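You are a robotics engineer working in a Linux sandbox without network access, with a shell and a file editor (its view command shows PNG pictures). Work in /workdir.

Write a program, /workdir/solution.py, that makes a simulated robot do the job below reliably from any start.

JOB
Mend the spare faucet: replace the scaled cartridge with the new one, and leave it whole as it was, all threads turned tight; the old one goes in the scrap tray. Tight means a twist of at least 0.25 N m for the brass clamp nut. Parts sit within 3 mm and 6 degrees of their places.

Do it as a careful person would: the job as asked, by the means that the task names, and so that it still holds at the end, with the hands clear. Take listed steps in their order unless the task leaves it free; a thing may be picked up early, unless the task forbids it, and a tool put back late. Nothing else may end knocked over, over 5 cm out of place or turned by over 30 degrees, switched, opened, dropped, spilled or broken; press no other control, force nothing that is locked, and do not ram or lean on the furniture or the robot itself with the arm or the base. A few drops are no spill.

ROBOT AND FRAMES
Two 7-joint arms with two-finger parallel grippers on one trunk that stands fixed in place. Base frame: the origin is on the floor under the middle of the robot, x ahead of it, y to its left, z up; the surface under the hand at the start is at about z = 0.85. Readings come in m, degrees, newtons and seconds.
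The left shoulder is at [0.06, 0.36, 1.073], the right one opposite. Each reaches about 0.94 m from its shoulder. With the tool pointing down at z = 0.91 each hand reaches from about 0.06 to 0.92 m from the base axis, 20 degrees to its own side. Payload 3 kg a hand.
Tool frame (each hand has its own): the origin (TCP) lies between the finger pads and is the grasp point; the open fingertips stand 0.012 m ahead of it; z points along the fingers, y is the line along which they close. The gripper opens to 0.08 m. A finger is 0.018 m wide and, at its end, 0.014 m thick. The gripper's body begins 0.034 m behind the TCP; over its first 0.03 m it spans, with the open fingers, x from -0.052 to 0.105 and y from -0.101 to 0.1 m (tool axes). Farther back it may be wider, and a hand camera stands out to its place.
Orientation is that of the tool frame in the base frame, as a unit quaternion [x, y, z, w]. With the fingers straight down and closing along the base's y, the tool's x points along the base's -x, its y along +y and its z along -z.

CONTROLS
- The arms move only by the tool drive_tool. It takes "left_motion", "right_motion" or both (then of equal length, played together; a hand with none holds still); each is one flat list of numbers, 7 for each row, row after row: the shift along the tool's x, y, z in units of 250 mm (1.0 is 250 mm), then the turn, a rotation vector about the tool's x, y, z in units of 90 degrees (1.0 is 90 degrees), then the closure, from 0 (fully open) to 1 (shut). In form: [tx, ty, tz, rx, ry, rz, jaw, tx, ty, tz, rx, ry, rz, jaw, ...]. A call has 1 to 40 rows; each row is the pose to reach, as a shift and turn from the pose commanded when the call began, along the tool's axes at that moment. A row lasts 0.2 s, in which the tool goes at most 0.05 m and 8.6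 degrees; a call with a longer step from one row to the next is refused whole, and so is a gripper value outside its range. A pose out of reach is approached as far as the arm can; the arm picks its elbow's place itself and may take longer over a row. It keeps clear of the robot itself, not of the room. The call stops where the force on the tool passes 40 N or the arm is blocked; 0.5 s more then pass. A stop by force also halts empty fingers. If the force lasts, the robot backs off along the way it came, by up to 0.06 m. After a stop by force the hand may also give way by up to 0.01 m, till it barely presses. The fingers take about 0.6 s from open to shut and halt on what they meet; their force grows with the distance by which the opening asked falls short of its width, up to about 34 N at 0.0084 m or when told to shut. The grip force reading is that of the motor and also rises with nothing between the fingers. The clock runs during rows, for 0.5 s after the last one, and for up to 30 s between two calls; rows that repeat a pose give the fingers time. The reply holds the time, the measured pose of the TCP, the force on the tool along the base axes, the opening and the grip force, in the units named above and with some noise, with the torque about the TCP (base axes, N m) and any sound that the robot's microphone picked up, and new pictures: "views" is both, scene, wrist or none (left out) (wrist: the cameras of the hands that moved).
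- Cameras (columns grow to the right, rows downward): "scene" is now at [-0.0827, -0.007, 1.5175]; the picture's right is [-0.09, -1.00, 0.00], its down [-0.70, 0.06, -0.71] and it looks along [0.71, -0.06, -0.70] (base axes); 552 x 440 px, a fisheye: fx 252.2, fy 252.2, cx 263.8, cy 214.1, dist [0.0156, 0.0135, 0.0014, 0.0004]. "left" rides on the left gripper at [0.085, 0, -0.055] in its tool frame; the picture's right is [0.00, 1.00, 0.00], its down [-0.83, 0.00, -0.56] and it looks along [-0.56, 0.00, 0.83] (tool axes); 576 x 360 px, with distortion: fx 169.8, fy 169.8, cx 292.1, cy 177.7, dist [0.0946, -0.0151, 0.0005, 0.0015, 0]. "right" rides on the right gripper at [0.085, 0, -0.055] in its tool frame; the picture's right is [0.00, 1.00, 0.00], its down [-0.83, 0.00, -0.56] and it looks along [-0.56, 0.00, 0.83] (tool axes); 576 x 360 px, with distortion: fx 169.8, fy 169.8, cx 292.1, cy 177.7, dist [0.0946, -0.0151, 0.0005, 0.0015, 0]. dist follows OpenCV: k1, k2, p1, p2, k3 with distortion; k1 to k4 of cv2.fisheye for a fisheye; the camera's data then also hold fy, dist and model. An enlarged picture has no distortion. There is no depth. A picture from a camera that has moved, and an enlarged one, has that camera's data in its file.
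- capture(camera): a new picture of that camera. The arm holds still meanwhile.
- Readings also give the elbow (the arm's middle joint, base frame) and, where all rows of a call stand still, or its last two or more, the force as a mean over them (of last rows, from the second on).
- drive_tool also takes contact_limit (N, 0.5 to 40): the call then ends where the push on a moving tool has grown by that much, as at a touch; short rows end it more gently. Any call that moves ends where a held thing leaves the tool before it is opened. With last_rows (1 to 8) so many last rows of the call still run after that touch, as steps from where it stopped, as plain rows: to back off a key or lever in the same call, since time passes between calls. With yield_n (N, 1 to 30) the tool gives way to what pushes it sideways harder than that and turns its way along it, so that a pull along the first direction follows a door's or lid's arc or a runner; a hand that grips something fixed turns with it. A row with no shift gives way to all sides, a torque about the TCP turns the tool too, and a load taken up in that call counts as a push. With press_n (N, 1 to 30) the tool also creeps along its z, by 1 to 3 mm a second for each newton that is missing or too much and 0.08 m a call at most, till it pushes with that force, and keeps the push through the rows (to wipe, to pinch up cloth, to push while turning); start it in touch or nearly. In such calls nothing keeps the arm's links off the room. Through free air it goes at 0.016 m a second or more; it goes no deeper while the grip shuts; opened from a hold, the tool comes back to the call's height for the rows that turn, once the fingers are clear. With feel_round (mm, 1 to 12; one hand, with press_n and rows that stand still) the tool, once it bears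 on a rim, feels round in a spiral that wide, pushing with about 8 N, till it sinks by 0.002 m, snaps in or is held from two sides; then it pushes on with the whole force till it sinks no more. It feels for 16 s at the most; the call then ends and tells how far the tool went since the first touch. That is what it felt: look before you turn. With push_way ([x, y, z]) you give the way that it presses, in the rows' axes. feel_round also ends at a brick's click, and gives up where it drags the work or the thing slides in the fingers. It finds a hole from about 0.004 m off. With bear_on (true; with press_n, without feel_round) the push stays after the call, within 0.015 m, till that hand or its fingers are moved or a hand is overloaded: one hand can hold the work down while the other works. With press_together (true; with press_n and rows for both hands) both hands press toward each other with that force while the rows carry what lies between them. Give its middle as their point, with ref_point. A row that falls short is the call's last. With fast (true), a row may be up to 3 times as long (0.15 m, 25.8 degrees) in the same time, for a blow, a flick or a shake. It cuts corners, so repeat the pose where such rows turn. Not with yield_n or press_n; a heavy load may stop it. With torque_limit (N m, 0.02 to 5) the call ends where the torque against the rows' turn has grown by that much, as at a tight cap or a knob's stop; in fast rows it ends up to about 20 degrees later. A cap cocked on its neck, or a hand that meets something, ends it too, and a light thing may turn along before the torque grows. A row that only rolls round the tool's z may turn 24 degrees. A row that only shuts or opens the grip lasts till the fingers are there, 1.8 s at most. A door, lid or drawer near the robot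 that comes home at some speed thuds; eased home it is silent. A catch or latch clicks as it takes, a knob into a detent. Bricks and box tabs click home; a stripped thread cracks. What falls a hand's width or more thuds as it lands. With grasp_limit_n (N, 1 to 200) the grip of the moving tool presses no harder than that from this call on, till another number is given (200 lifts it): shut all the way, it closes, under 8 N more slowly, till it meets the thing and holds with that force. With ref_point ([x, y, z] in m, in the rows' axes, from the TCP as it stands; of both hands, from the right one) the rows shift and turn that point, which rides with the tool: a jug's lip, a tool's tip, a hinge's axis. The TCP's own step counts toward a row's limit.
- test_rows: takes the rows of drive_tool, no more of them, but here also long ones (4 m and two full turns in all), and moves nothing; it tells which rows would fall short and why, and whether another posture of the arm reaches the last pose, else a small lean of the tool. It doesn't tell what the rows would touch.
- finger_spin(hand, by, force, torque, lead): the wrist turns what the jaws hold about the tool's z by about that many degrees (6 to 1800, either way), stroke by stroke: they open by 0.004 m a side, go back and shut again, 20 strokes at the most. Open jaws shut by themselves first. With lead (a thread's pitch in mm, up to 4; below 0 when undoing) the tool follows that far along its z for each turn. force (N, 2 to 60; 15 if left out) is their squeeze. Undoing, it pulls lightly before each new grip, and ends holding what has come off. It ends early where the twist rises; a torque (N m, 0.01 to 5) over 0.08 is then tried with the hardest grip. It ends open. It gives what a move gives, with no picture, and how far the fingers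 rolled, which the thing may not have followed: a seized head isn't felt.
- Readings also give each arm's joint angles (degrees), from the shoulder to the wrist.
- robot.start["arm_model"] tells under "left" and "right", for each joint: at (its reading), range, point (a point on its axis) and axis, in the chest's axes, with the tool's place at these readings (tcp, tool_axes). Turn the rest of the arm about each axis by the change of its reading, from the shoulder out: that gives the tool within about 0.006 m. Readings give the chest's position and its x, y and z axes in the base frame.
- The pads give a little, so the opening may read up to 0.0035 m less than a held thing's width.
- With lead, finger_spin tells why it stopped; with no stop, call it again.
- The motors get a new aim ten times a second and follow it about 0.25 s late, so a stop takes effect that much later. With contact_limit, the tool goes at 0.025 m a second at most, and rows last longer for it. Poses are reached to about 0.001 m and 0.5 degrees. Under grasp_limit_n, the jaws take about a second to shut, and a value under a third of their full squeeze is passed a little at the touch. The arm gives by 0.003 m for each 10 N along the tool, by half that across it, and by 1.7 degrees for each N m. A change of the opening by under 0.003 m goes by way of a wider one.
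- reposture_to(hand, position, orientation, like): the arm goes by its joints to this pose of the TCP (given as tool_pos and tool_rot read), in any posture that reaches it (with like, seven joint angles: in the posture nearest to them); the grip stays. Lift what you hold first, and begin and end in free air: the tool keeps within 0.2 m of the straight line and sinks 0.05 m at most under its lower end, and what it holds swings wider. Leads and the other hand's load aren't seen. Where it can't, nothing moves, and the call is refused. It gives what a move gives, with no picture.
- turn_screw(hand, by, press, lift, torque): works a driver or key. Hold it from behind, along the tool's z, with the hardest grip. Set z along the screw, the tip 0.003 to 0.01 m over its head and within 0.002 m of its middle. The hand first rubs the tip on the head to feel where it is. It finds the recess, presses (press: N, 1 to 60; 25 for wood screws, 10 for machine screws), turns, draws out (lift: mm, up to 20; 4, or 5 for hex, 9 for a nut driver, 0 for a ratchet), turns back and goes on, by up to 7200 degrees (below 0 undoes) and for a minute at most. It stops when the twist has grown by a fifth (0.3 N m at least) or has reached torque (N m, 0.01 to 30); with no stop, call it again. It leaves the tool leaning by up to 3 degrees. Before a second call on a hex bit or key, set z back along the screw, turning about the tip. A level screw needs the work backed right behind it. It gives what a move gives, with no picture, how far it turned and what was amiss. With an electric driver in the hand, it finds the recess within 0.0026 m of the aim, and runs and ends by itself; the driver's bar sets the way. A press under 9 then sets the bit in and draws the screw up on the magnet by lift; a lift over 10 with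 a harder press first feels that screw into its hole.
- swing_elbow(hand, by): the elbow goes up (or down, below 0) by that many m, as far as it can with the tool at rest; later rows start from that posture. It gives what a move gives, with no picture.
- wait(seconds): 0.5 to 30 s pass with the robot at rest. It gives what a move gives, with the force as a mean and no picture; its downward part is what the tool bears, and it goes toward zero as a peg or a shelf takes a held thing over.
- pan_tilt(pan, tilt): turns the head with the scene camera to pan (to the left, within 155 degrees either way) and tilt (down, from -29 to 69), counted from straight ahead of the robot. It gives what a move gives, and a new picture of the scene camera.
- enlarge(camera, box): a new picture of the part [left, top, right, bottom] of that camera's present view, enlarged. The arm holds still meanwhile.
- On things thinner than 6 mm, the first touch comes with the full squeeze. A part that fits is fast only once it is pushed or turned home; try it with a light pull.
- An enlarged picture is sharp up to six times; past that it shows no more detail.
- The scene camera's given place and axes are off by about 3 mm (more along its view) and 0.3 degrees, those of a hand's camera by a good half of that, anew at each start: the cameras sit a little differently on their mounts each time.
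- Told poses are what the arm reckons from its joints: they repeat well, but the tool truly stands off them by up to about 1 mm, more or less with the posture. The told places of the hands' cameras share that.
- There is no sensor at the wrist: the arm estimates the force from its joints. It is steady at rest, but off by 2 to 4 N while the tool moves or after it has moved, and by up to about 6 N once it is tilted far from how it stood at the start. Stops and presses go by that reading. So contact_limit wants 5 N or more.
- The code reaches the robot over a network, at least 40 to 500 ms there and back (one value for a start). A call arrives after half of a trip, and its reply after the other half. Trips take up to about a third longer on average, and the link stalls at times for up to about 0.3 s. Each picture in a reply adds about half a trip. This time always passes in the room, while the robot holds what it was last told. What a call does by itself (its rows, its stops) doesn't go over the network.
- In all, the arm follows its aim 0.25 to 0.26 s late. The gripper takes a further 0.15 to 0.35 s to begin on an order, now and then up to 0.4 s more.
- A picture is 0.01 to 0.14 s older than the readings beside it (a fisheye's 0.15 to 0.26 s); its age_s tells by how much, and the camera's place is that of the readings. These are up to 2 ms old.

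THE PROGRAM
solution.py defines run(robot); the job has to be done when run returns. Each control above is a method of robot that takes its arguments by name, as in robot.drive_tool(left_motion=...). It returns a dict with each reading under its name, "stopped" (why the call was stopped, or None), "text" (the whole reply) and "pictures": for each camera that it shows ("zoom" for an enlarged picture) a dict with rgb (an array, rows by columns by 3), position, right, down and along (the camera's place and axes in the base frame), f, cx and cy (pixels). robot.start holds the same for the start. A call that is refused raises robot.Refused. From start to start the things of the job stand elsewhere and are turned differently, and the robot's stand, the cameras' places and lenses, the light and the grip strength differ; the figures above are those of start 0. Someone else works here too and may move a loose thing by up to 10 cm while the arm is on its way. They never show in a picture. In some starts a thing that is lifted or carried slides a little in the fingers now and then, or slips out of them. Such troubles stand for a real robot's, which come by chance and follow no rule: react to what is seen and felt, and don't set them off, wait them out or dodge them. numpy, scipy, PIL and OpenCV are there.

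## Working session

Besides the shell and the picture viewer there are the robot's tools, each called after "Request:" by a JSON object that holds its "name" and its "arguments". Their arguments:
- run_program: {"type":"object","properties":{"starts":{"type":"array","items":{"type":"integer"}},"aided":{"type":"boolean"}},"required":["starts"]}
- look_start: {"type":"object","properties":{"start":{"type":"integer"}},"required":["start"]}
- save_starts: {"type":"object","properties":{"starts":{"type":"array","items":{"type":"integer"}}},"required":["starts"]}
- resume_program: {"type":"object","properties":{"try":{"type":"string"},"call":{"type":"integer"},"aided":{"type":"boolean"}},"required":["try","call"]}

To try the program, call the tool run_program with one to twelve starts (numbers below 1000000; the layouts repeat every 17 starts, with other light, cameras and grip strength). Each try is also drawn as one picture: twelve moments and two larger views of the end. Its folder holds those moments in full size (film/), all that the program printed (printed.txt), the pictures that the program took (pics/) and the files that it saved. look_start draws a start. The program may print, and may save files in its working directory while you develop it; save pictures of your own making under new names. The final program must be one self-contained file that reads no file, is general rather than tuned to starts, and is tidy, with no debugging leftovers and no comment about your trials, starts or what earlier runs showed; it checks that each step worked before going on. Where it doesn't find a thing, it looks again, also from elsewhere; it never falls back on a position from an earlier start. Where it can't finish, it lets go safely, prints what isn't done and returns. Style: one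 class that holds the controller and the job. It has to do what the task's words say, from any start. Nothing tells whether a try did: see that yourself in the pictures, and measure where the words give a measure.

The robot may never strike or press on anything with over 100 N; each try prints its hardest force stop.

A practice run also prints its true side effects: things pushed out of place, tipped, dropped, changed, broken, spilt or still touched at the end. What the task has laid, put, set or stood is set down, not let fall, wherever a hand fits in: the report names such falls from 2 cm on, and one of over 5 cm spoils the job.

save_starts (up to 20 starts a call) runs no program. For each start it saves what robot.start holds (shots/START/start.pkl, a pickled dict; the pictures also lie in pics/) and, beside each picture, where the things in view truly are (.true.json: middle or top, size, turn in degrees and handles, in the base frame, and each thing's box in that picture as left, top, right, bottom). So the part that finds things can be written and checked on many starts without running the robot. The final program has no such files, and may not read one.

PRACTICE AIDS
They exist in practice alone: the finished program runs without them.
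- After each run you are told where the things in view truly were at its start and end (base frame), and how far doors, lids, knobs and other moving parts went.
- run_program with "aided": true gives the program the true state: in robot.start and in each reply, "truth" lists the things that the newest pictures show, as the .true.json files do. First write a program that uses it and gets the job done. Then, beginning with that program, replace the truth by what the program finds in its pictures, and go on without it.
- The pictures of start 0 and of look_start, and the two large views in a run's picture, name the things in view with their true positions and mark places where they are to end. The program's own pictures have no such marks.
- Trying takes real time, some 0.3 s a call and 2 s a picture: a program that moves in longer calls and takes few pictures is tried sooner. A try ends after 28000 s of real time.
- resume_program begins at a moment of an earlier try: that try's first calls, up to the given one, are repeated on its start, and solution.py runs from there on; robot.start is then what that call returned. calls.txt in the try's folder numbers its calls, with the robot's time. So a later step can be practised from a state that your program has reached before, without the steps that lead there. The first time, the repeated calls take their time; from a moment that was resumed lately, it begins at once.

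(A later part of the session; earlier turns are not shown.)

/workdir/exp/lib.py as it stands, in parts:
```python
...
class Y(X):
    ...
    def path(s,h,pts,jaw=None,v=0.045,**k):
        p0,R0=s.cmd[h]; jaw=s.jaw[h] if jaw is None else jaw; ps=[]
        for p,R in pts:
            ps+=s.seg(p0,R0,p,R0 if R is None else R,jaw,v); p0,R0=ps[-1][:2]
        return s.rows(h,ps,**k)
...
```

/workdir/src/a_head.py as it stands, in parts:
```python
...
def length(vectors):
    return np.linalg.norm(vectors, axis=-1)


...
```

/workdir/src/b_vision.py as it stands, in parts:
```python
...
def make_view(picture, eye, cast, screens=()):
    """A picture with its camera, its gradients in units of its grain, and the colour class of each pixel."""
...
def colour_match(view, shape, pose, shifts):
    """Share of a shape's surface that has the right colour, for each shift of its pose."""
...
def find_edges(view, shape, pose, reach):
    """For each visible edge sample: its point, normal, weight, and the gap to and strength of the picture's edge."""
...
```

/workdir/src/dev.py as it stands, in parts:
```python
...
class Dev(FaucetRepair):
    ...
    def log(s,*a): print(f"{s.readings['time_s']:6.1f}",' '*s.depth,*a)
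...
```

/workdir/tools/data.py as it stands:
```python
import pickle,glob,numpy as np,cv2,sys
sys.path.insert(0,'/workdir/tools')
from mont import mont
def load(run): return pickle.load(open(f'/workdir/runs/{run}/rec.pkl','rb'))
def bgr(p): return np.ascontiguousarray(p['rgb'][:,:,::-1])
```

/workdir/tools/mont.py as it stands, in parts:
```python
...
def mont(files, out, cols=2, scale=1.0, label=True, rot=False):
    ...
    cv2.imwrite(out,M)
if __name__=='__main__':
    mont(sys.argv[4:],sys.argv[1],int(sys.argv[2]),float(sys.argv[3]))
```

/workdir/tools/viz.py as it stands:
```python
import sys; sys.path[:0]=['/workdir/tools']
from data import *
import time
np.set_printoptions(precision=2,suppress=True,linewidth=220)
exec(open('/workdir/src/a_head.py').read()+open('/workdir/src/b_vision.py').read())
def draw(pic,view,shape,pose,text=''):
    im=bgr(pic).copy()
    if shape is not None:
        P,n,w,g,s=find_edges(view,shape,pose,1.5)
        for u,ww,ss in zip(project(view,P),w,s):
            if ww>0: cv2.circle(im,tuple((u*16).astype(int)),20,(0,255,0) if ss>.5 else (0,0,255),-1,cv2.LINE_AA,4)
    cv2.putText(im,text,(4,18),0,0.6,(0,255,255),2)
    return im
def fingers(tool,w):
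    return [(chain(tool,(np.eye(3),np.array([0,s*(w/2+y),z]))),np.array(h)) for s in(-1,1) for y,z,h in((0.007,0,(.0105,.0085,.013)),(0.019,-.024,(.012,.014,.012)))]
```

```bash
cd /workdir
cat > tools/lg.sh <<'E'
#!/bin/bash
# lg.sh run t0 t1 [width]
awk -v a=$2 -v b=$3 '{if($1+0>0)t=$1+0} t>=a && t<=b' /workdir/runs/$1/log.txt | sed -e 's/ j \[[^]]*\]//' -e 's/cpu [0-9.]*//' -e "s/stopped in row \([0-9]*\) ([a-z]* hand): /STOP\1 /" -e "s/the force on the tool changed by as much.*/touch/" -e "s/'contact_limit'/cl/" -e 's/  */ /g' | cut -c1-${4:-150}
E
chmod +x tools/lg.sh; grep -H MOVED runs/016_*/log.txt | cut -c1-170; grep -H -B1 slipped runs/016_*/log.txt | grep ' \. ' | sed -e 's/F \[.*j \[[^]]*\]//' | cut -c1-150; echo; tools/lg.sh 016_start5 228 260 | head -60
```

```text
runs/016_start0/log.txt:  54.7    MOVED cartridge [0.46, 0.06, 0.862] 90 -> [0.46, 0.06, 0.893] 90
runs/016_start0/log.txt: 110.5    MOVED faucet lever [0.704, 0.059, 1.009] 0 -> [0.705, 0.059, 1.021] 0
runs/016_start0/log.txt: 157.3    MOVED chrome cover [0.706, 0.09, 0.975] 0 -> [0.706, 0.09, 0.987] 0
runs/016_start0/log.txt: 261.2    MOVED scaled cartridge [0.706, 0.09, 0.977] 0 -> [0.706, 0.09, 0.989] 0
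runs/016_start0/log.txt: 295.3    MOVED scaled cartridge [0.502, -0.018, 0.88] 0 -> [0.502, -0.017, 0.91] 0
runs/016_start0/log.txt: 329.4    MOVED cartridge [0.569, 0.009, 0.88] 0 -> [0.569, 0.01, 0.911] 0
runs/016_start0/log.txt: 365.1    MOVED brass clamp nut [0.704, 0.22, 0.865] 0 -> [0.703, 0.22, 0.895] 0
runs/016_start0/log.txt: 452.7    MOVED chrome cover [0.537, 0.244, 0.868] 0 -> [0.536, 0.244, 0.898] 0
runs/016_start0/log.txt: 488.8    MOVED faucet lever [0.564, -0.099, 0.861] 20 -> [0.565, -0.098, 0.891] 20
runs/016_start0/log.txt: 530.3    MOVED faucet lever [0.544, -0.026, 0.861] 19 -> [0.545, -0.026, 0.891] 19
runs/016_start0/log.txt: 571.1    MOVED faucet lever [0.557, -0.008, 0.866] 0 -> [0.557, -0.008, 0.896] 0
runs/016_start10/log.txt:  51.1    MOVED faucet lever [0.735, -0.001, 1.009] 0 -> [0.735, -0.001, 1.02] 0
runs/016_start10/log.txt:  78.1    MOVED chrome cover [0.721, 0.027, 0.975] 0 -> [0.722, 0.027, 0.987] 0
runs/016_start10/log.txt: 170.5    MOVED scaled cartridge [0.722, 0.028, 0.977] 0 -> [0.721, 0.028, 0.989] 0
runs/016_start10/log.txt: 200.4    MOVED scaled cartridge [0.525, 0.018, 0.88] 0 -> [0.525, 0.018, 0.91] 0
runs/016_start10/log.txt: 227.4    MOVED cartridge [0.623, 0.219, 0.88] 0 -> [0.622, 0.22, 0.91] 0
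runs/016_start10/log.txt: 260.6    MOVED brass clamp nut [0.62, -0.13, 0.865] 0 -> [0.62, -0.13, 0.894] 0
runs/016_start10/log.txt: 334.7    MOVED chrome cover [0.679, 0.173, 0.868] 0 -> [0.679, 0.173, 0.898] 0
runs/016_start10/log.txt: 365.3    MOVED faucet lever [0.618, -0.039, 0.867] 0 -> [0.618, -0.039, 0.896] 0
runs/016_start13/log.txt:  53.5    MOVED faucet lever [0.673, 0.088, 1.009] 0 -> [0.673, 0.088, 1.02] 0
runs/016_start13/log.txt:  83.3    MOVED chrome cover [0.674, 0.119, 0.975] 0 -> [0.675, 0.12, 0.987] 0
runs/016_start13/log.txt: 181.6    MOVED scaled cartridge [0.674, 0.119, 0.977] 0 -> [0.674, 0.119, 0.989] 0
runs/016_start13/log.txt: 213.1    MOVED scaled cartridge [0.56, -0.053, 0.88] 0 -> [0.56, -0.054, 0.91] 0
runs/016_start13/log.txt: 243.1    MOVED cartridge [0.42, 0.01, 0.88] 0 -> [0.42, 0.01, 0.91] 0
runs/016_start13/log.txt: 275.8    MOVED brass clamp nut [0.536, 0.03, 0.865] 0 -> [0.536, 0.03, 0.894] 0
runs/016_start13/log.txt: 358.1    MOVED chrome cover [0.548, 0.112, 0.868] 0 -> [0.548, 0.113, 0.897] 0
runs/016_start13/log.txt: 393.4    MOVED faucet lever [0.518, 0.206, 0.866] 0 -> [0.518, 0.206, 0.896] 0
runs/016_start14/log.txt:  53.1    MOVED faucet lever [0.637, 0.108, 1.009] 0 -> [0.638, 0.109, 1.02] 0
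runs/016_start14/log.txt:  78.4    MOVED chrome cover [0.634, 0.14, 0.975] 0 -> [0.634, 0.14, 0.987] 0
runs/016_start14/log.txt: 171.8    MOVED scaled cartridge [0.633, 0.139, 0.977] 0 -> [0.633, 0.14, 0.981] 1
runs/016_start14/log.txt: 202.9    MOVED scaled cartridge [0.429, 0.007, 0.88] 0 -> [0.428, 0.007, 0.91] 0
runs/016_start14/log.txt: 232.0    MOVED cartridge [0.465, 0.066, 0.88] 0 -> [0.465, 0.066, 0.91] 0
runs/016_start14/log.txt: 262.7    MOVED brass clamp nut [0.572, -0.068, 0.865] 0 -> [0.573, -0.068, 0.895] 0
runs/016_start14/log.txt: 344.8    MOVED chrome cover [0.536, 0.257, 0.868] 0 -> [0.536, 0.257, 0.897] 0
runs/016_start14/log.txt: 378.5    MOVED faucet lever [0.508, -0.026, 0.867] 0 -> [0.508, -0.025, 0.897] 0
runs/016_start15/log.txt:  58.1    MOVED faucet lever [0.626, 0.131, 1.009] 0 -> [0.626, 0.131, 1.02] 0
runs/016_start15/log.txt: 100.9    MOVED chrome cover [0.616, 0.161, 0.975] 0 -> [0.616, 0.161, 0.986] 0
runs/016_start15/log.txt: 205.4    MOVED scaled cartridge [0.616, 0.161, 0.977] 0 -> [0.615, 0.161, 0.989] 0
runs/016_start15/log.txt: 238.2    MOVED scaled cartridge [0.43, 0.289, 0.88] 0 -> [0.43, 0.288, 0.91] 0
runs/016_start15/log.txt: 272.0    MOVED cartridge [0.432, 0.034, 0.88] 0 -> [0.432, 0.034, 0.91] 0
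runs/016_start15/log.txt: 304.6    MOVED brass clamp nut [0.609, -0.056, 0.864] 0 -> [0.608, -0.056, 0.895] 0
runs/016_start15/log.txt: 390.0    MOVED chrome cover [0.523, 0.003, 0.868] 0 -> [0.523, 0.003, 0.898] 0
runs/016_start16/log.txt:  63.3    MOVED faucet lever [0.601, 0.061, 1.009] 0 -> [0.601, 0.061, 1.021] 0
runs/016_start16/log.txt:  94.5    MOVED chrome cover [0.605, 0.092, 0.975] 0 -> [0.606, 0.092, 0.987] 0
runs/016_start16/log.txt: 202.1    MOVED scaled cartridge [0.605, 0.092, 0.977] 0 -> [0.605, 0.092, 0.988] 0
runs/016_start16/log.txt: 236.5    MOVED scaled cartridge [0.442, -0.108, 0.88] 1 -> [0.441, -0.109, 0.911] 1
runs/016_start16/log.txt: 273.8    MOVED cartridge [0.406, 0.17, 0.886] 0 -> [0.405, 0.169, 0.902] 1
runs/016_start16/log.txt: 307.9    MOVED brass clamp nut [0.596, 0.221, 0.865] 0 -> [0.596, 0.221, 0.894] 0
runs/016_start16/log.txt: 397.8    MOVED chrome cover [0.523, -0.104, 0.868] 0 -> [0.523, -0.103, 0.898] 0
runs/016_start16/log.txt: 436.1    MOVED faucet lever [0.436, 0.001, 0.867] 0 -> [0.436, 0.001, 0.896] 0
runs/016_start2/log.txt:  57.3    MOVED faucet lever [0.618, 0.063, 1.009] 0 -> [0.618, 0.063, 1.021] 0
runs/016_start2/log.txt:  85.4    MOVED chrome cover [0.625, 0.093, 0.975] 0 -> [0.625, 0.093, 0.986] 0
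runs/016_start2/log.txt: 185.5    MOVED scaled cartridge [0.625, 0.093, 0.977] 1 -> [0.625, 0.093, 0.989] 1
runs/016_start2/log.txt: 218.5    MOVED scaled cartridge [0.428, 0.248, 0.88] 0 -> [0.429, 0.247, 0.91] 0
runs/016_start2/log.txt: 252.6    MOVED cartridge [0.472, -0.066, 0.88] 0 -> [0.472, -0.067, 0.91] 0
runs/016_start2/log.txt: 284.9    MOVED spares pad [0.44, 0.13, 0.853] 0 -> [0.449, 0.134, 0.853] 0
runs/016_start2/log.txt: 286.4    MOVED brass clamp nut [0.536, 0.196, 0.865] 0 -> [0.535, 0.196, 0.876] 0
runs/016_start2/log.txt: 383.3    MOVED chrome cover [0.571, -0.128, 0.868] 0 -> [0.572, -0.128, 0.898] 0
runs/016_start2/log.txt: 418.4    MOVED faucet lever [0.448, -0.01, 0.867] 0 -> [0.448, -0.01, 0.897] 0
runs/016_start2/log.txt: 460.0    MOVED faucet lever [0.491, -0.014, 0.863] 176 -> [0.491, -0.014, 0.894] 176
runs/016_start2/log.txt: 474.1    MOVED faucet lever [0.475, 0.007, 0.896] 76 -> [0.466, -0.004, 0.861] 22
runs/016_start2/log.txt: 508.7    MOVED faucet lever [0.467, -0.004, 0.862] 18 -> [0.467, -0.003, 0.891] 18
runs/016_start2/log.txt: 565.8    MOVED faucet lever [0.447, -0.009, 0.867] 0 -> [0.448, -0.008, 0.896] 0
runs/016_start3/log.txt:  65.4    MOVED faucet lever [0.655, 0.18, 1.009] 0 -> [0.655, 0.18, 1.02] 0
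runs/016_start3/log.txt:  96.1    MOVED chrome cover [0.657, 0.212, 0.975] 0 -> [0.657, 0.212, 0.987] 0
runs/016_start3/log.txt: 206.8    MOVED scaled cartridge [0.658, 0.212, 0.977] 0 -> [0.658, 0.212, 0.989] 0
runs/016_start3/log.txt: 240.1    MOVED cartridge [0.524, 0.14, 0.88] 0 -> [0.524, 0.139, 0.911] 0
runs/016_start3/log.txt: 279.2    MOVED brass clamp nut [0.655, 0.004, 0.865] 0 -> [0.655, 0.004, 0.894] 0
runs/016_start3/log.txt: 373.2    MOVED chrome cover [0.547, 0.291, 0.868] 0 -> [0.547, 0.291, 0.898] 0
runs/016_start3/log.txt: 409.4    MOVED faucet lever [0.508, 0.037, 0.867] 0 -> [0.508, 0.037, 0.897] 0
runs/016_start4/log.txt:  62.0    MOVED faucet lever [0.667, 0.118, 1.009] 0 -> [0.667, 0.118, 1.021] 0
runs/016_start4/log.txt:  91.2    MOVED chrome cover [0.668, 0.15, 0.975] 0 -> [0.668, 0.15, 0.986] 0
runs/016_start4/log.txt: 199.2    MOVED scaled cartridge [0.667, 0.15, 0.977] 0 -> [0.667, 0.15, 0.989] 0
runs/016_start4/log.txt: 234.1    MOVED scaled cartridge [0.62, -0.054, 0.88] 0 -> [0.62, -0.054, 0.91] 0
runs/016_start4/log.txt: 266.3    MOVED cartridge [0.56, 0.058, 0.88] 0 -> [0.56, 0.058, 0.907] 0
runs/016_start4/log.txt: 300.6    MOVED brass clamp nut [0.549, -0.02, 0.865] 0 -> [0.549, -0.02, 0.895] 0
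runs/016_start4/log.txt: 391.1    MOVED chrome cover [0.656, 0.303, 0.868] 0 -> [0.656, 0.303, 0.898] 0
runs/016_start4/log.txt: 427.9    MOVED faucet lever [0.507, 0.081, 0.866] 0 -> [0.506, 0.081, 0.897] 0
runs/016_start5/log.txt:  52.1    MOVED faucet lever [0.732, 0.073, 1.009] 0 -> [0.732, 0.073, 1.021] 0
runs/016_start5/log.txt:  78.9    MOVED chrome cover [0.725, 0.103, 0.975] 0 -> [0.725, 0.103, 0.987] 0
runs/016_start5/log.txt: 175.9    MOVED scaled cartridge [0.725, 0.103, 0.977] 0 -> [0.725, 0.103, 0.989] 0
runs/016_start5/log.txt: 206.5    MOVED scaled cartridge [0.5, 0.245, 0.88] 0 -> [0.5, 0.245, 0.898] 1
runs/016_start5/log.txt: 253.3    MOVED scaled cartridge [0.504, 0.288, 0.862] 90 -> [0.504, 0.289, 0.893] 90
runs/016_start6/log.txt:  51.9    MOVED faucet lever [0.69, 0.149, 1.009] 0 -> [0.69, 0.149, 1.021] 0
runs/016_start6/log.txt:  77.5    MOVED chrome cover [0.684, 0.179, 0.975] 0 -> [0.683, 0.179, 0.987] 0
runs/016_start6/log.txt: 170.1    MOVED scaled cartridge [0.683, 0.179, 0.977] 0 -> [0.683, 0.179, 0.989] 0
runs/016_start6/log.txt: 199.1    MOVED scaled cartridge [0.5, -0.017, 0.88] 0 -> [0.5, -0.017, 0.909] 0
runs/016_start6/log.txt: 228.1    MOVED cartridge [0.552, 0.045, 0.88] 0 -> [0.552, 0.046, 0.91] 0
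runs/016_start6/log.txt: 256.9    MOVED brass clamp nut [0.679, -0.044, 0.865] 0 -> [0.679, -0.044, 0.895] 0
runs/016_start6/log.txt: 339.6    MOVED chrome cover [0.476, 0.065, 0.868] 0 -> [0.476, 0.065, 0.898] 0
runs/016_start6/log.txt: 372.5    MOVED faucet lever [0.603, -0.051, 0.867] 0 -> [0.603, -0.051, 0.896] 0
runs/016_start8/log.txt: 117.1    MOVED faucet lever [0.58, 0.014, 1.009] 0 -> [0.58, 0.014, 1.02] 0
runs/016_start15/log.txt-  62.0    . 41 drive l 22  [ 589.5  129.6 1070. ] y-108.3 t0.3  stopped in row 7 (left hand): the held thing left the tool; t
runs/016_start2/log.txt- 420.9    . 263 drive l 9  [ 559.6   64.3 1022. ] y-110.9 t0.7  stopped in row 7 (left hand): the held thing left the tool; th
runs/016_start5/log.txt- 208.9   . 142 drive r 18  [ 567.9  120.9 1021.2] y104.0 t0.4  stopped in row 8 (right hand): the held thing left the tool; th
runs/016_start8/log.txt- 118.6    . 71 drive l 3  [ 565.9   42.3 1047.1] y-63.9 t0.1  

 229.0 < suspects scaled cartridge ([500. 300. 850.], [500. 248. 850.], [996. 56. 850.], [896. 12. 850.]) TRUE [504. 288. 863.] tilt 90 yaw -3.0 z [0.
 229.0 > examine scaled cartridge [500. 300. 850.]
 232.2 . 154 drive l 11 [486. 299.7 957.4] y-0.3 t0.3 F [0.7, 0.2, -0.4] Tz -0.04 w 0.08 0.0 
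 232.2 fit#45 v[43] 0.64 [501.7 259.1 863.7] lean 90.8@87 x@-91.2
 235.3 . 156 drive l 10 [492.1 288.3 957.1] y59.8 t0.4 F [-0.7, -0.3, -0.3] Tz -0.05 w 0.08 0.0 
 235.3 fit#46 v[43, 44] 0.75 [502.1 259. 862.7] lean 91.3@87 x@-91.9
 235.3 < examine scaled cartridge True TRUE [504. 288. 863.] tilt 90 yaw -3.0 z [0.848, 0.877]
 235.3 < find scaled cartridge TRUE [504. 288. 863.] tilt 90 yaw -3.0 z [0.848, 0.877]
 235.3 > pick scaled cartridge (right, left)
 235.3 < plan_grasp scaled cartridge cost=1.776 hand=right tool=[503.7 285. 864.4] lean 175.0@87 x@-93.3 opening=0.0468 width=0.0248 TRUE [504. 288. 8
 239.4 . 158 drive l 15 [ 448.9 451.1 1219.2] y-45.5 t0.5 F [0.6, -0.5, -0.2] Tz 0.06 w 0.08 0.0 
 244.6 . 159 drive r 21 [502.1 280.5 932.1] y86.7 t4.8 F [-0.4, 1.2, -2.4] Tz -0.04 w 0.0465 0.0 
 244.6 fit#47 v[45] 0.90 [502.8 256.5 861.9] lean 90.9@87 x@-91.1
 244.6 < confirm scaled cartridge True TRUE [504. 288. 863.] tilt 90 yaw -3.0 z [0.848, 0.877]
 245.8 . 161 drive r 2 [502.8 280.9 903.5] y87.2 t5.0 F [-0.8, 1.1, 0.2] Tz -0.03 w 0.0465 0.1 
 246.5 . 162 drive r 1 [503. 280.8 903.2] y87.2 t5.0 F [0.6, 0.6, 0.7] Tz 0.08 w 0.0465 0.0 
 247.3 . 163 drive r 1 [504.3 278.7 904.1] y86.8 t5.0 F [-1.5, 1.8, -0.8] Tz -0.08 w 0.0465 0.1 
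 250.1 . 164 drive r 11 {cl: 8} [503.9 282. 864.5] y86.8 t5.0 F [0.4, 0.5, -0.3] Tz 0.02 w 0.0465 0.1 
 251.9 . 165 drive r 1 [504. 281.9 864.5] y86.8 t5.0 F [0.5, 0.1, 0.7] Tz -0.09 w 0.0236 29.5 
 253.3 MOVED scaled cartridge [0.504, 0.288, 0.862] 90 -> [0.504, 0.289, 0.893] 90
 253.3 . 166 drive r 4 [504.1 282.6 894.6] y86.8 t5.0 F [0.5, 1.2, -2.6] Tz -0.04 w 0.0236 29.3 
 253.3 fit#48 v[46] 0.53 [501.8 255.6 891.4] lean 90.9@87 x@-102.4
CRASH Traceback (most recent call last):
 File "solution.py", line 1361, in run
 try: job(x)
 ~~~^^^
 File "solution.py", line 1356, in job
 def job(x): x.run()
 ~~~~~^^
 File "solution.py", line 1274, in run
 self.persist(*steps[0][1:])
 ~~~~~~~~~~~~^^^^^^^^^^^^^^^
 File "solution.py", line 1252, in persist
 if step(name):
 ~~~~^^^^^^
 File "solution.py", line 1341, in f
 try: r=inner(s,*a,**k)
 ~~~~~^^^^^^^^^^
 File "solution.py", line 1214, in scrap
 hand = self.pick(name, sorted(SIDE, key=lambda side: length(self.shoulders[side] - self.places[TRAY][1])))
 File "solution.py", line 1341, in f
 try: r=inner(s,*a,**k)
 ~~~~~^^^^^^^^^^
 File "solution.py", line 1021, in pick
 self.in_hand(hand)
 ~~~~~~~~~~~~^^^^^^
 File "solution.py", line 1341, in f
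 try: r=inner(s,*a,**k)
 ~~~~~^^^^^^^^^^
 File "solution.py", line 905, in in_hand
 mark, pose = search([view], self.shapes[held.name], poses, radius,
 ~~~~~~^^^^^^^^^^^^^^^^^^^^^^^^^^^^^^^^^^^^^^^^^^^^^^^
 (0.004, 0.004, 0.002, 1, 1 + 7 * (held.name == LEVER), 8), view.tool[0][:, [0, 2, 1]])
 ^^^^^^^^^^^^^^^^^^^^^^^^^^^^^^^^^^^^^^^^^^^^^^^^^^^^^^^^^^^^^^^^^^^^^^^^^^^^^^^^^^^^^^
 File "solution.py", line 1352, in search
 r=_search(views,shape,poses,radius,*a,**k)
 File "solution.py", line 377, in search
 pose = refine(views, shape, (poses[which][0], poses[which][1] + shifts[where]), spread, frame)
 File "solution.py", line 325, in refine
 points, across, weights, gap, strength = find_edges(view, shape, pose, reach)
```

```bash
cd /workdir; tools/lg.sh 016_start8 0 100 120 | grep -v ' \. ' | grep -E 'fit#|suspects|^[a-z]|examine' | tail -n +14 | head -24; echo ...; tools/lg.sh 016_start8 114 150 135 | grep -v '[<>]' | head -24
```

```text
the views of the faucet do not agree; taking the step up again
 36.5 fit#13 v[9] 0.69 [567.3 41.9 847.1] lean 0.0@0 x@-64.6
 54.1 fit#14 v[10] 0.65 [566.2 42.4 850. ] lean 0.0@0 x@-63.4
 54.1 fit#15 v[11] 0.56 [566.4 42.1 850. ] lean 0.0@0 x@-63.0
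 54.1 fit#16 v[12] 0.55 [566.5 42.5 850. ] lean 0.0@0 x@-64.1
 54.1 fit#17 v[13] 0.37 [567. 41.2 850. ] lean 0.0@0 x@-64.9
 54.1 fit#18 v[10] 0.45 [566.3 42. 850. ] lean 0.0@0 x@-62.9
 54.1 fit#19 v[11] 0.49 [566.1 42. 850. ] lean 0.0@0 x@-62.9
 54.1 fit#20 v[12] 0.41 [566.8 42.9 850. ] lean 0.0@0 x@-64.2
 54.1 fit#21 v[13] 0.35 [566.9 43.7 850. ] lean 0.0@0 x@-63.2
 54.1 fit#22 v[10] 0.67 [565.7 42.6 850. ] lean 0.0@0 x@-63.4
 54.1 fit#23 v[11] 0.57 [566.8 42.3 850. ] lean 0.0@0 x@-63.1
 54.1 fit#24 v[12] 0.56 [566.4 41.9 850. ] lean 0.0@0 x@-63.3
 54.1 fit#25 v[13] 0.42 [566. 43. 850.] lean 0.0@0 x@-63.4
the views of the faucet do not agree; taking the step up again
 63.7 fit#26 v[16] 0.67 [568. 42.1 846.7] lean 0.0@0 x@-63.5
 80.6 fit#27 v[17] 0.65 [566.1 42.4 850. ] lean 0.0@0 x@-63.2
 80.6 fit#28 v[18] 0.57 [566.2 41.9 850. ] lean 0.0@0 x@-63.4
 80.6 fit#29 v[19] 0.59 [566.4 42.5 850. ] lean 0.0@0 x@-64.2
 80.6 fit#30 v[20] 0.41 [566.7 43.2 850. ] lean 0.0@0 x@-63.7
 80.6 fit#31 v[17] 0.70 [566. 42.4 850. ] lean 0.0@0 x@-63.4
 80.6 fit#32 v[18] 0.65 [566.7 42.5 850. ] lean 0.0@0 x@-63.5
 80.6 fit#33 v[19] 0.64 [566.4 42.2 850. ] lean 0.0@0 x@-63.2
 80.6 fit#34 v[20] 0.48 [566.3 42.8 850. ] lean 0.0@0 x@-63.4
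...
 115.2 . 69 drive l 1 [ 566.4 42.2 1007.1] y-63.9 t0.2 F [-2.0, 0.7, 1.6] Tz 0.11 w 0.0356 34.8 
 117.1 . 70 drive l 5 {cl: 14} [ 566.6 42.2 1019. ] y-63.9 t0.1 F [-0.8, 0.2, 0.1] Tz -0.08 w 0.0356 35.0 heard: pop
 118.6 . 71 drive l 3 [ 565.9 42.3 1047.1] y-63.9 t0.1 F [0.3, 1.2, -0.3] Tz -0.29 w 0.0 27.3 
the lever slipped out of the fingers; taking the step up again
 119.6 . 72 drive l 6 [ 566.2 42.7 1046.4] y-63.9 t0.1 F [-0.8, -0.5, 0.7] Tz -0.14 w 0.0 27.3 STOP1 the held thing left the tool; the 
STOP1 the held thing left the tool; the commanded pose is now the measured one
 121.7 . 73 drive l 6 [ 566. 42.8 1117.3] y-63.9 t0.1 F [0.3, 0.7, 0.3] Tz -0.21 w 0.0 27.1 
 123.8 . 74 drive l 3 [ 565.9 42.2 1085.7] y-63.3 t0.1 F [0.9, 1.1, 2.8] Tz -0.01 w 0.0797 0.0 
 126.2 . 76 drive l 5 [ 565.8 41.6 1086.2] y-163.8 t0.3 F [-0.8, -0.4, 0.7] Tz -0.09 w 0.0797 0.0 
 128.7 . 78 drive l 5 [ 565.7 41.8 1086. ] y-63.0 t0.3 F [-0.4, 0.3, 1.1] Tz -0.09 w 0.0797 0.1 
 128.7 fit#44 v[29, 30] 0.45 [565.7 42.5 850. ] lean 0.0@0 x@-63.3
 128.7 fit#45 v[29, 30] 0.37 [565.7 42.5 850. ] lean 0.0@0 x@-63.4
 128.7 fit#46 v[29, 30] 0.27 [569.5 38.2 999.2] lean 0.5@-53 x@-45.5
 133.0 . 79 drive l 12 [ 549.5 80. 1200.9] y0.2 t14.9 F [0.7, 0.5, -0.6] Tz -0.06 w 0.0797 0.1 
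 137.8 . 83 drive l 5 [ 523. 19.6 1131.1] y0.1 t0.0 F [0.2, -0.4, -0.1] Tz -0.07 w 0.0797 0.0 
 137.8 fit#47 v[33] 0.49 [565.6 41.8 848.6] lean 0.0@0 x@-63.5
 142.2 . 85 drive l 12 [ 391.3 387.7 1130.1] y0.1 t0.1 F [-0.4, -0.5, 0.2] Tz -0.12 w 0.0797 0.0 
 142.2 fit#48 v[34] 0.17 [463.6 331.3 849.6] lean 0.0@0 x@90.2
 145.8 . 87 drive l 8 [ 599.5 380. 1200.3] y-0.1 t14.8 F [-0.2, 0.1, 0.2] Tz -0.12 w 0.0797 0.0 
```

```bash
cd /workdir; cat > tools/sv.py <<'E'
# sv.py out cols scale run:v12 run:f7 ...   (views or fits from rec.pkl)
import sys; sys.path[:0]=['/workdir/tools']
from viz import *
import functools
@functools.cache
def rec(run): return pickle.load(open(f'/workdir/runs/{run}/rec.pkl','rb'))
def view_of(run,i,eye=None):
    e=rec(run)['views'][i]; v=make_view(e['pic'],e['eye'] if eye is None else eye,e['cast'],e['screens']); v.tool=e['tool']; v.pic=e['pic']; v.e=e; return v
def show(spec):
    run,k=spec.split(':'); run=run.replace('s','_start'); n=int(k[1:])
    if k[0]=='v': return [draw(rec(run)['views'][n]['pic'],None,None,None,spec+' '+rec(run)['views'][n]['by'])]
    f=rec(run)['fits'][n]
    return [draw(rec(run)['views'][i]['pic'],view_of(run,i,e),f['shape'],f['pose'],f"{spec} {f['mark']:.2f}") for i,e in zip(f['views'],f['eyes'])]
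if __name__=='__main__':
    ims=[cv2.resize(i,(576,358)) if i.shape[0]<400 else np.pad(cv2.resize(i,(358,358)),((0,0),(0,218),(0,0))) for s in sys.argv[4:] for i in show(s)]
    mont(ims,sys.argv[1],int(sys.argv[2]),float(sys.argv[3]))
E
tools/lg.sh 016_start15 56 95 150 | grep -E 'fit#|suspects|slipped|< exam| \. 4[01] '; echo; tools/lg.sh 016_start0 40 100 150 | grep -E 'plan_|in_hand|< exam|confirm|cl:'; tools/lg.sh 016_start0 470 575 150 | grep -E 'plan_|in_hand|< exam|confirm|^[a-z]'
```

```text
 59.5 fit#18 v[15] 0.80 [ 615.9 160.5 1031.1] lean 0.0@-38 x@-71.9
 62.0 . 41 drive l 22 [ 589.5 129.6 1070. ] y-108.3 t0.3 F [0.1, -1.4, 0.1] Tz -0.07 w 0.0 32.6 STOP7 the held thing left the tool; the commanded pose
the lever slipped out of the fingers; taking the step up again
 68.8 fit#19 v[16, 17] 0.85 [616.2 160.6 850. ] lean 0.0@0 x@-72.1
 68.8 fit#20 v[16, 17] 0.43 [616.3 160.5 850. ] lean 0.0@0 x@-72.0
 68.8 fit#21 v[16, 17] 0.13 [620.6 160.1 991.9] lean 1.3@119 x@-77.5
 74.2 < suspects lever ([540. 88. 850.], [576. 124. 850.], [616. 156. 850.], [708. 148. 850.]) TRUE [561. 110. 878.] tilt 20 yaw 53.0 z [0.848, 0.909]
 77.4 fit#22 v[20] 0.60 [543. 84.7 852.6] lean 7.4@167 x@48.1
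 83.7 fit#23 v[20, 21] 0.76 [547.8 85.6 855.5] lean 18.9@-179 x@52.4
 83.7 < examine lever True TRUE [561. 110. 878.] tilt 20 yaw 53.0 z [0.848, 0.909]
 92.6 fit#24 v[22, 23] 0.40 [616.4 161.1 850. ] lean 0.0@0 x@-72.1
 92.6 fit#25 v[22, 23] 0.85 [616.2 160.9 850. ] lean 0.0@0 x@-71.9
 92.6 fit#26 v[22, 23] 0.90 [616.4 160.8 957.1] lean 0.1@160 x@-71.9

 43.2 < examine new cartridge True TRUE [460. 60. 862.] tilt 90 yaw -74.0 z [0.845, 0.88]
 43.2 < plan_grasp new cartridge cost=47.53 hand=left tool=[463.4 60.7 865.5] lean 160.0@16 x@-163.7 opening=0.0468 width=0.0248 TRUE [460. 60. 862.] 
 47.0 < confirm new cartridge True TRUE [460. 60. 862.] tilt 90 yaw -74.0 z [0.845, 0.88]
 51.8 . 33 drive l 11 {cl: 8} [464.4 61.1 864.9] y16.5 t20.1 F [-0.2, 0.8, 1.4] Tz 0.05 w 0.0469 0.0 
 54.7 < in_hand False [-23.4 0.1 12.1] lean 70.4@-180 x@179.3 
 54.7 < plan_set_down ([572. 16. 850.], -120, 16) 
 63.1 < in_hand False [-23.4 0.1 12.1] lean 70.4@-180 x@179.3 
 67.4 . 42 drive l 12 {cl: 5} [570.4 13.3 878.5] y-120.1 t54.3 F [0.6, 0.9, 4.7] Tz -0.02 w 0.0238 33.9 STOP8 touch
 70.2 < confirm new cartridge False TRUE [568. 9. 880.] tilt 0 yaw 93.0 z [0.85, 0.91]
 89.2 < examine new cartridge True TRUE [568. 9. 880.] tilt 0 yaw 93.0 z [0.85, 0.91]
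 474.9 < plan_grasp lever cost=5.162 hand=left tool=[578.1 -72.1 870.1] lean 175.0@59 x@59.2 opening=0.0577 width=0.0357 TRUE [564. -98. 861.] tilt 21
 478.7 < confirm lever True TRUE [564. -98. 861.] tilt 21 yaw -118.0 z [0.826, 0.895]
 488.8 < in_hand False [ 4.4 2.6 14.7] lean 16.8@-28 x@3.0 
 488.8 < plan_set_down ([560. 4. 850.], -120, 10) 
 493.4 < in_hand False [ 4.4 2.6 14.7] lean 16.8@-28 x@3.0 
 500.4 < confirm lever False TRUE [545. -27. 861.] tilt 21 yaw -119.0 z [0.826, 0.895]
 515.5 < examine lever True TRUE [545. -27. 861.] tilt 21 yaw -119.0 z [0.826, 0.895]
 515.5 < plan_grasp lever cost=5.079 hand=left tool=[559.5 -0.5 870.1] lean 175.0@63 x@63.2 opening=0.0577 width=0.0357 TRUE [545. -27. 861.] tilt 21 
 522.3 < confirm lever True TRUE [545. -27. 861.] tilt 21 yaw -119.0 z [0.826, 0.895]
 530.3 < in_hand False [ 3.7 -1.5 14.8] lean 17.0@28 x@-3.2 
 530.3 < plan_set_down ([572. 16. 850.], -120, 10) 
 534.6 < in_hand False [ 3.7 -1.5 14.8] lean 17.0@28 x@-3.2 
 541.5 < confirm lever False TRUE [557. -8. 866.] tilt 0 yaw -122.0 z [0.85, 0.883]
 556.5 < examine lever True TRUE [557. -8. 866.] tilt 0 yaw -122.0 z [0.85, 0.883]
 556.5 < plan_grasp lever cost=0.8581 hand=left tool=[573.6 18.4 864.8] lean 180.0@0 x@58.8 opening=0.0577 width=0.0357 TRUE [557. -8. 866.] tilt 0 ya
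 563.1 < confirm lever True TRUE [557. -8. 866.] tilt 0 yaw -122.0 z [0.85, 0.883]
 571.1 < in_hand True [ 0.2 -0.3 15.4] lean 0.9@64 x@-0.4 
 573.9 < in_hand True [ 0.6 -0.2 15.3] lean 0.7@31 x@-0.1 
```

```bash
cd /workdir
tools/lg.sh 016_start0 50 64 110 | grep 'fit#'; tools/lg.sh 016_start0 105 142 130 | grep -E 'fit#|confirm|plan_|cl: 5'; tools/lg.sh 016_start0 486 494 110 | grep 'fit#'; python3 tools/sv.py v/a.png 3 0.9 016s8:f31 016s8:f34 016s8:f44 016s15:f23
```

```text
 54.7 fit#16 v[14] 0.43 [491.1 69. 891. ] lean 89.6@-164 x@170.7
 54.7 fit#17 v[14] 0.41 [500.7 71.7 887.5] lean 90.9@-164 x@28.3
 63.1 fit#18 v[16] 0.34 [567.7 9. 887.2] lean 15.7@60 x@59.6
 63.1 fit#19 v[16] 0.48 [570.8 13.7 890.1] lean 9.6@62 x@59.6
 111.9 fit#26 v[24] 0.74 [ 706.6 90. 1031.2] lean 0.7@-31 x@-92.7
 111.9 < plan_set_down ([584. -68. 850.], -120, 0) 
 117.0 fit#27 v[26] 0.76 [583.6 -68.2 884.8] lean 1.6@76 x@-119.6
 120.9 . 74 drive l 12 {cl: 5} [584.1 -68.1 865.4] y-120.1 t1.3 F [0.9, -0.4, 1.5] Tz 0.23 w 0.0355 33.7 STOP7 touch
 123.8 fit#28 v[27] 0.30 [578.3 -75.5 850. ] lean 1.6@53 x@-124.2
 123.8 < confirm lever False TRUE [564. -98. 861.] tilt 21 yaw -118.0 z [0.826, 0.895]
 133.8 fit#29 v[30] 0.73 [582.5 -68.7 855.7] lean 21.3@-142 x@-119.2
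 138.6 fit#30 v[30, 31] 0.73 [582.6 -68.7 855.6] lean 21.1@-143 x@-118.0
 488.8 fit#75 v[75] 0.29 [583.6 -68. 887.6] lean 21.3@-141 x@-116.3
 488.8 fit#76 v[75] 0.32 [581.4 -72.6 881.6] lean 20.7@-143 x@-117.4
 493.4 fit#77 v[77] 0.34 [560.3 2.6 884.7] lean 9.0@-148 x@-116.2
 493.4 fit#78 v[77] 0.41 [562.3 6.1 876.7] lean 39.3@-125 x@-116.5
```

View /workdir/v/a.png

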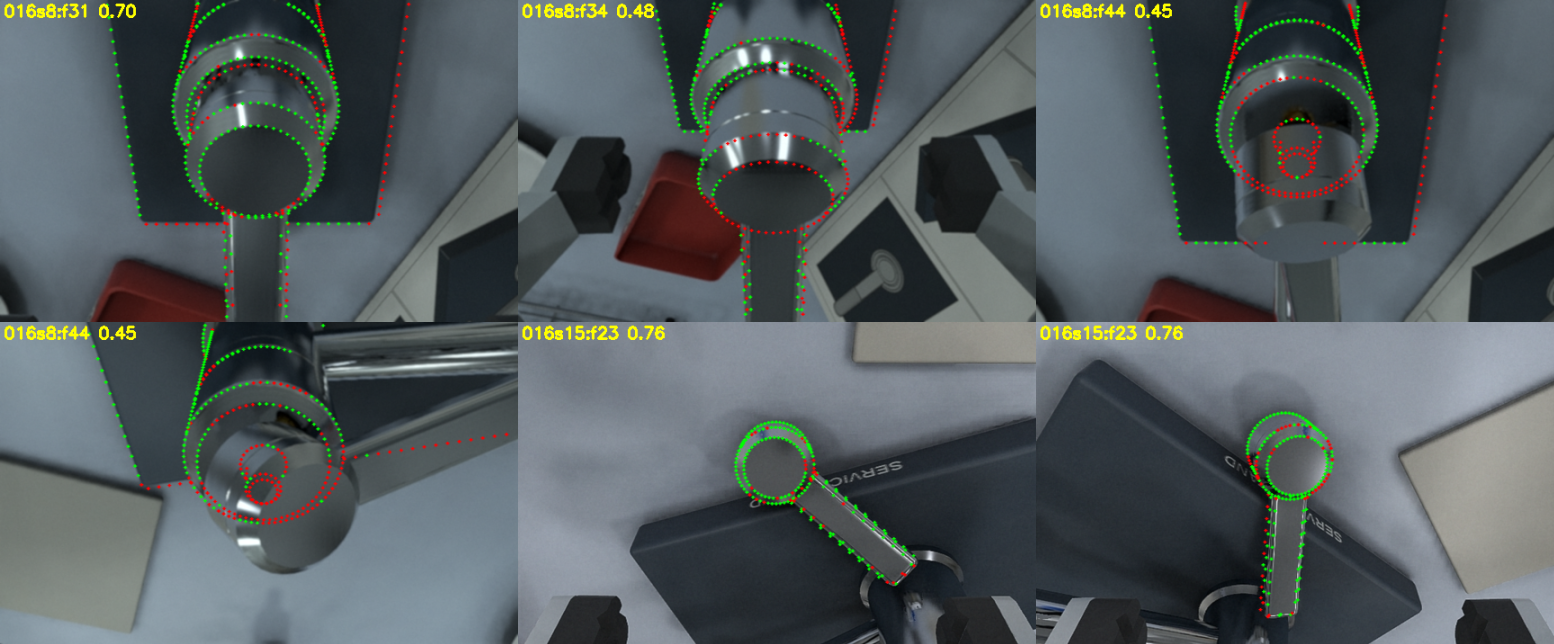

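```bash
cd /workdir; cat > /tmp/a.py <<'E'
import sys; sys.path[:0]=['/workdir/tools']
from sv import *
for s in (0,2,3,4,5,6,8,10,13,14,15,16):
    run=f'016_start{s}'; R=rec(run); out=[]
    for n in (9,10,11,12):
        f=R['fits'][n]; v=view_of(run,f['views'][0],f['eyes'][0])
        P,_,w,g,st=find_edges(v,f['shape'],f['pose'],1.5)
        raw=np.dstack([cv2.Sobel(v.tones,cv2.CV_32F,1,0),cv2.Sobel(v.tones,cv2.CV_32F,0,1)])/8
        out.append(f"{f['mark']:.2f} e{w@st/w.sum():.2f} c{colour_match(v,f['shape'],f['pose'],np.zeros((1,3)))[0]:.2f} med{np.median(length(raw))*1e3:.1f} q{np.percentile(length(raw),20)*1e3:.1f}")
    print(s,f"{v.pic['rgb'].mean():.0f} f{v.focal:.0f}",' | '.join(out))
E
python3 /tmp/a.py;  python3 tools/sv.py v/a.png 3 0.9 016s8:v20 016s3:v6 016s0:f16 016s0:f18 016s0:f75 016s5:f48
```

```text
0 92 f447 0.84 e0.84 c1.00 med3.4 q1.7 | 0.78 e0.78 c1.00 med3.3 q1.5 | 0.81 e0.81 c1.00 med3.6 q1.8 | 0.81 e0.81 c1.00 med4.8 q2.0
2 99 f444 0.85 e0.85 c1.00 med5.3 q2.7 | 0.80 e0.80 c1.00 med4.4 q2.2 | 0.82 e0.82 c1.00 med4.5 q2.4 | 0.78 e0.78 c1.00 med6.5 q2.8
3 88 f444 0.73 e0.73 c1.00 med8.6 q4.5 | 0.65 e0.65 c1.00 med7.9 q4.1 | 0.74 e0.74 c1.00 med9.8 q5.4 | 0.69 e0.69 c1.00 med11.3 q5.2
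4 78 f447 0.83 e0.83 c1.00 med7.8 q4.2 | 0.79 e0.79 c1.00 med5.9 q3.3 | 0.78 e0.78 c1.00 med6.6 q3.6 | 0.80 e0.80 c1.00 med8.3 q4.1
5 96 f444 0.81 e0.81 c1.00 med7.2 q4.1 | 0.72 e0.72 c1.00 med6.4 q3.6 | 0.78 e0.78 c1.00 med8.6 q4.7 | 0.75 e0.75 c1.00 med9.4 q4.6
6 95 f442 0.84 e0.84 c1.00 med4.4 q2.3 | 0.76 e0.76 c1.00 med3.8 q1.8 | 0.77 e0.77 c1.00 med4.9 q2.5 | 0.80 e0.80 c1.00 med6.3 q2.8
8 76 f441 0.55 e0.55 c1.00 med5.9 q2.9 | 0.52 e0.52 c1.00 med3.3 q1.8 | 0.60 e0.60 c1.00 med4.4 q2.2 | 0.36 e0.36 c1.00 med7.0 q3.0
10 105 f447 0.82 e0.82 c1.00 med5.3 q2.6 | 0.73 e0.73 c1.00 med3.3 q1.8 | 0.67 e0.67 c1.00 med4.6 q2.3 | 0.65 e0.65 c0.99 med6.9 q3.0
13 88 f444 0.85 e0.85 c1.00 med5.4 q3.0 | 0.76 e0.76 c1.00 med6.2 q3.0 | 0.78 e0.78 c1.00 med7.0 q3.8 | 0.82 e0.82 c1.00 med6.9 q3.2
14 91 f441 0.84 e0.84 c1.00 med4.2 q2.2 | 0.78 e0.78 c1.00 med3.8 q1.9 | 0.81 e0.81 c1.00 med4.2 q2.1 | 0.75 e0.75 c1.00 med6.7 q2.7
15 113 f447 0.87 e0.87 c1.00 med4.9 q2.6 | 0.76 e0.76 c1.00 med4.3 q2.2 | 0.81 e0.81 c1.00 med6.4 q3.3 | 0.82 e0.82 c1.00 med6.7 q3.0
16 95 f444 0.84 e0.84 c1.00 med5.4 q2.9 | 0.76 e0.76 c1.00 med5.9 q2.9 | 0.82 e0.82 c1.00 med5.6 q3.1 | 0.80 e0.80 c1.00 med7.2 q3.4
```

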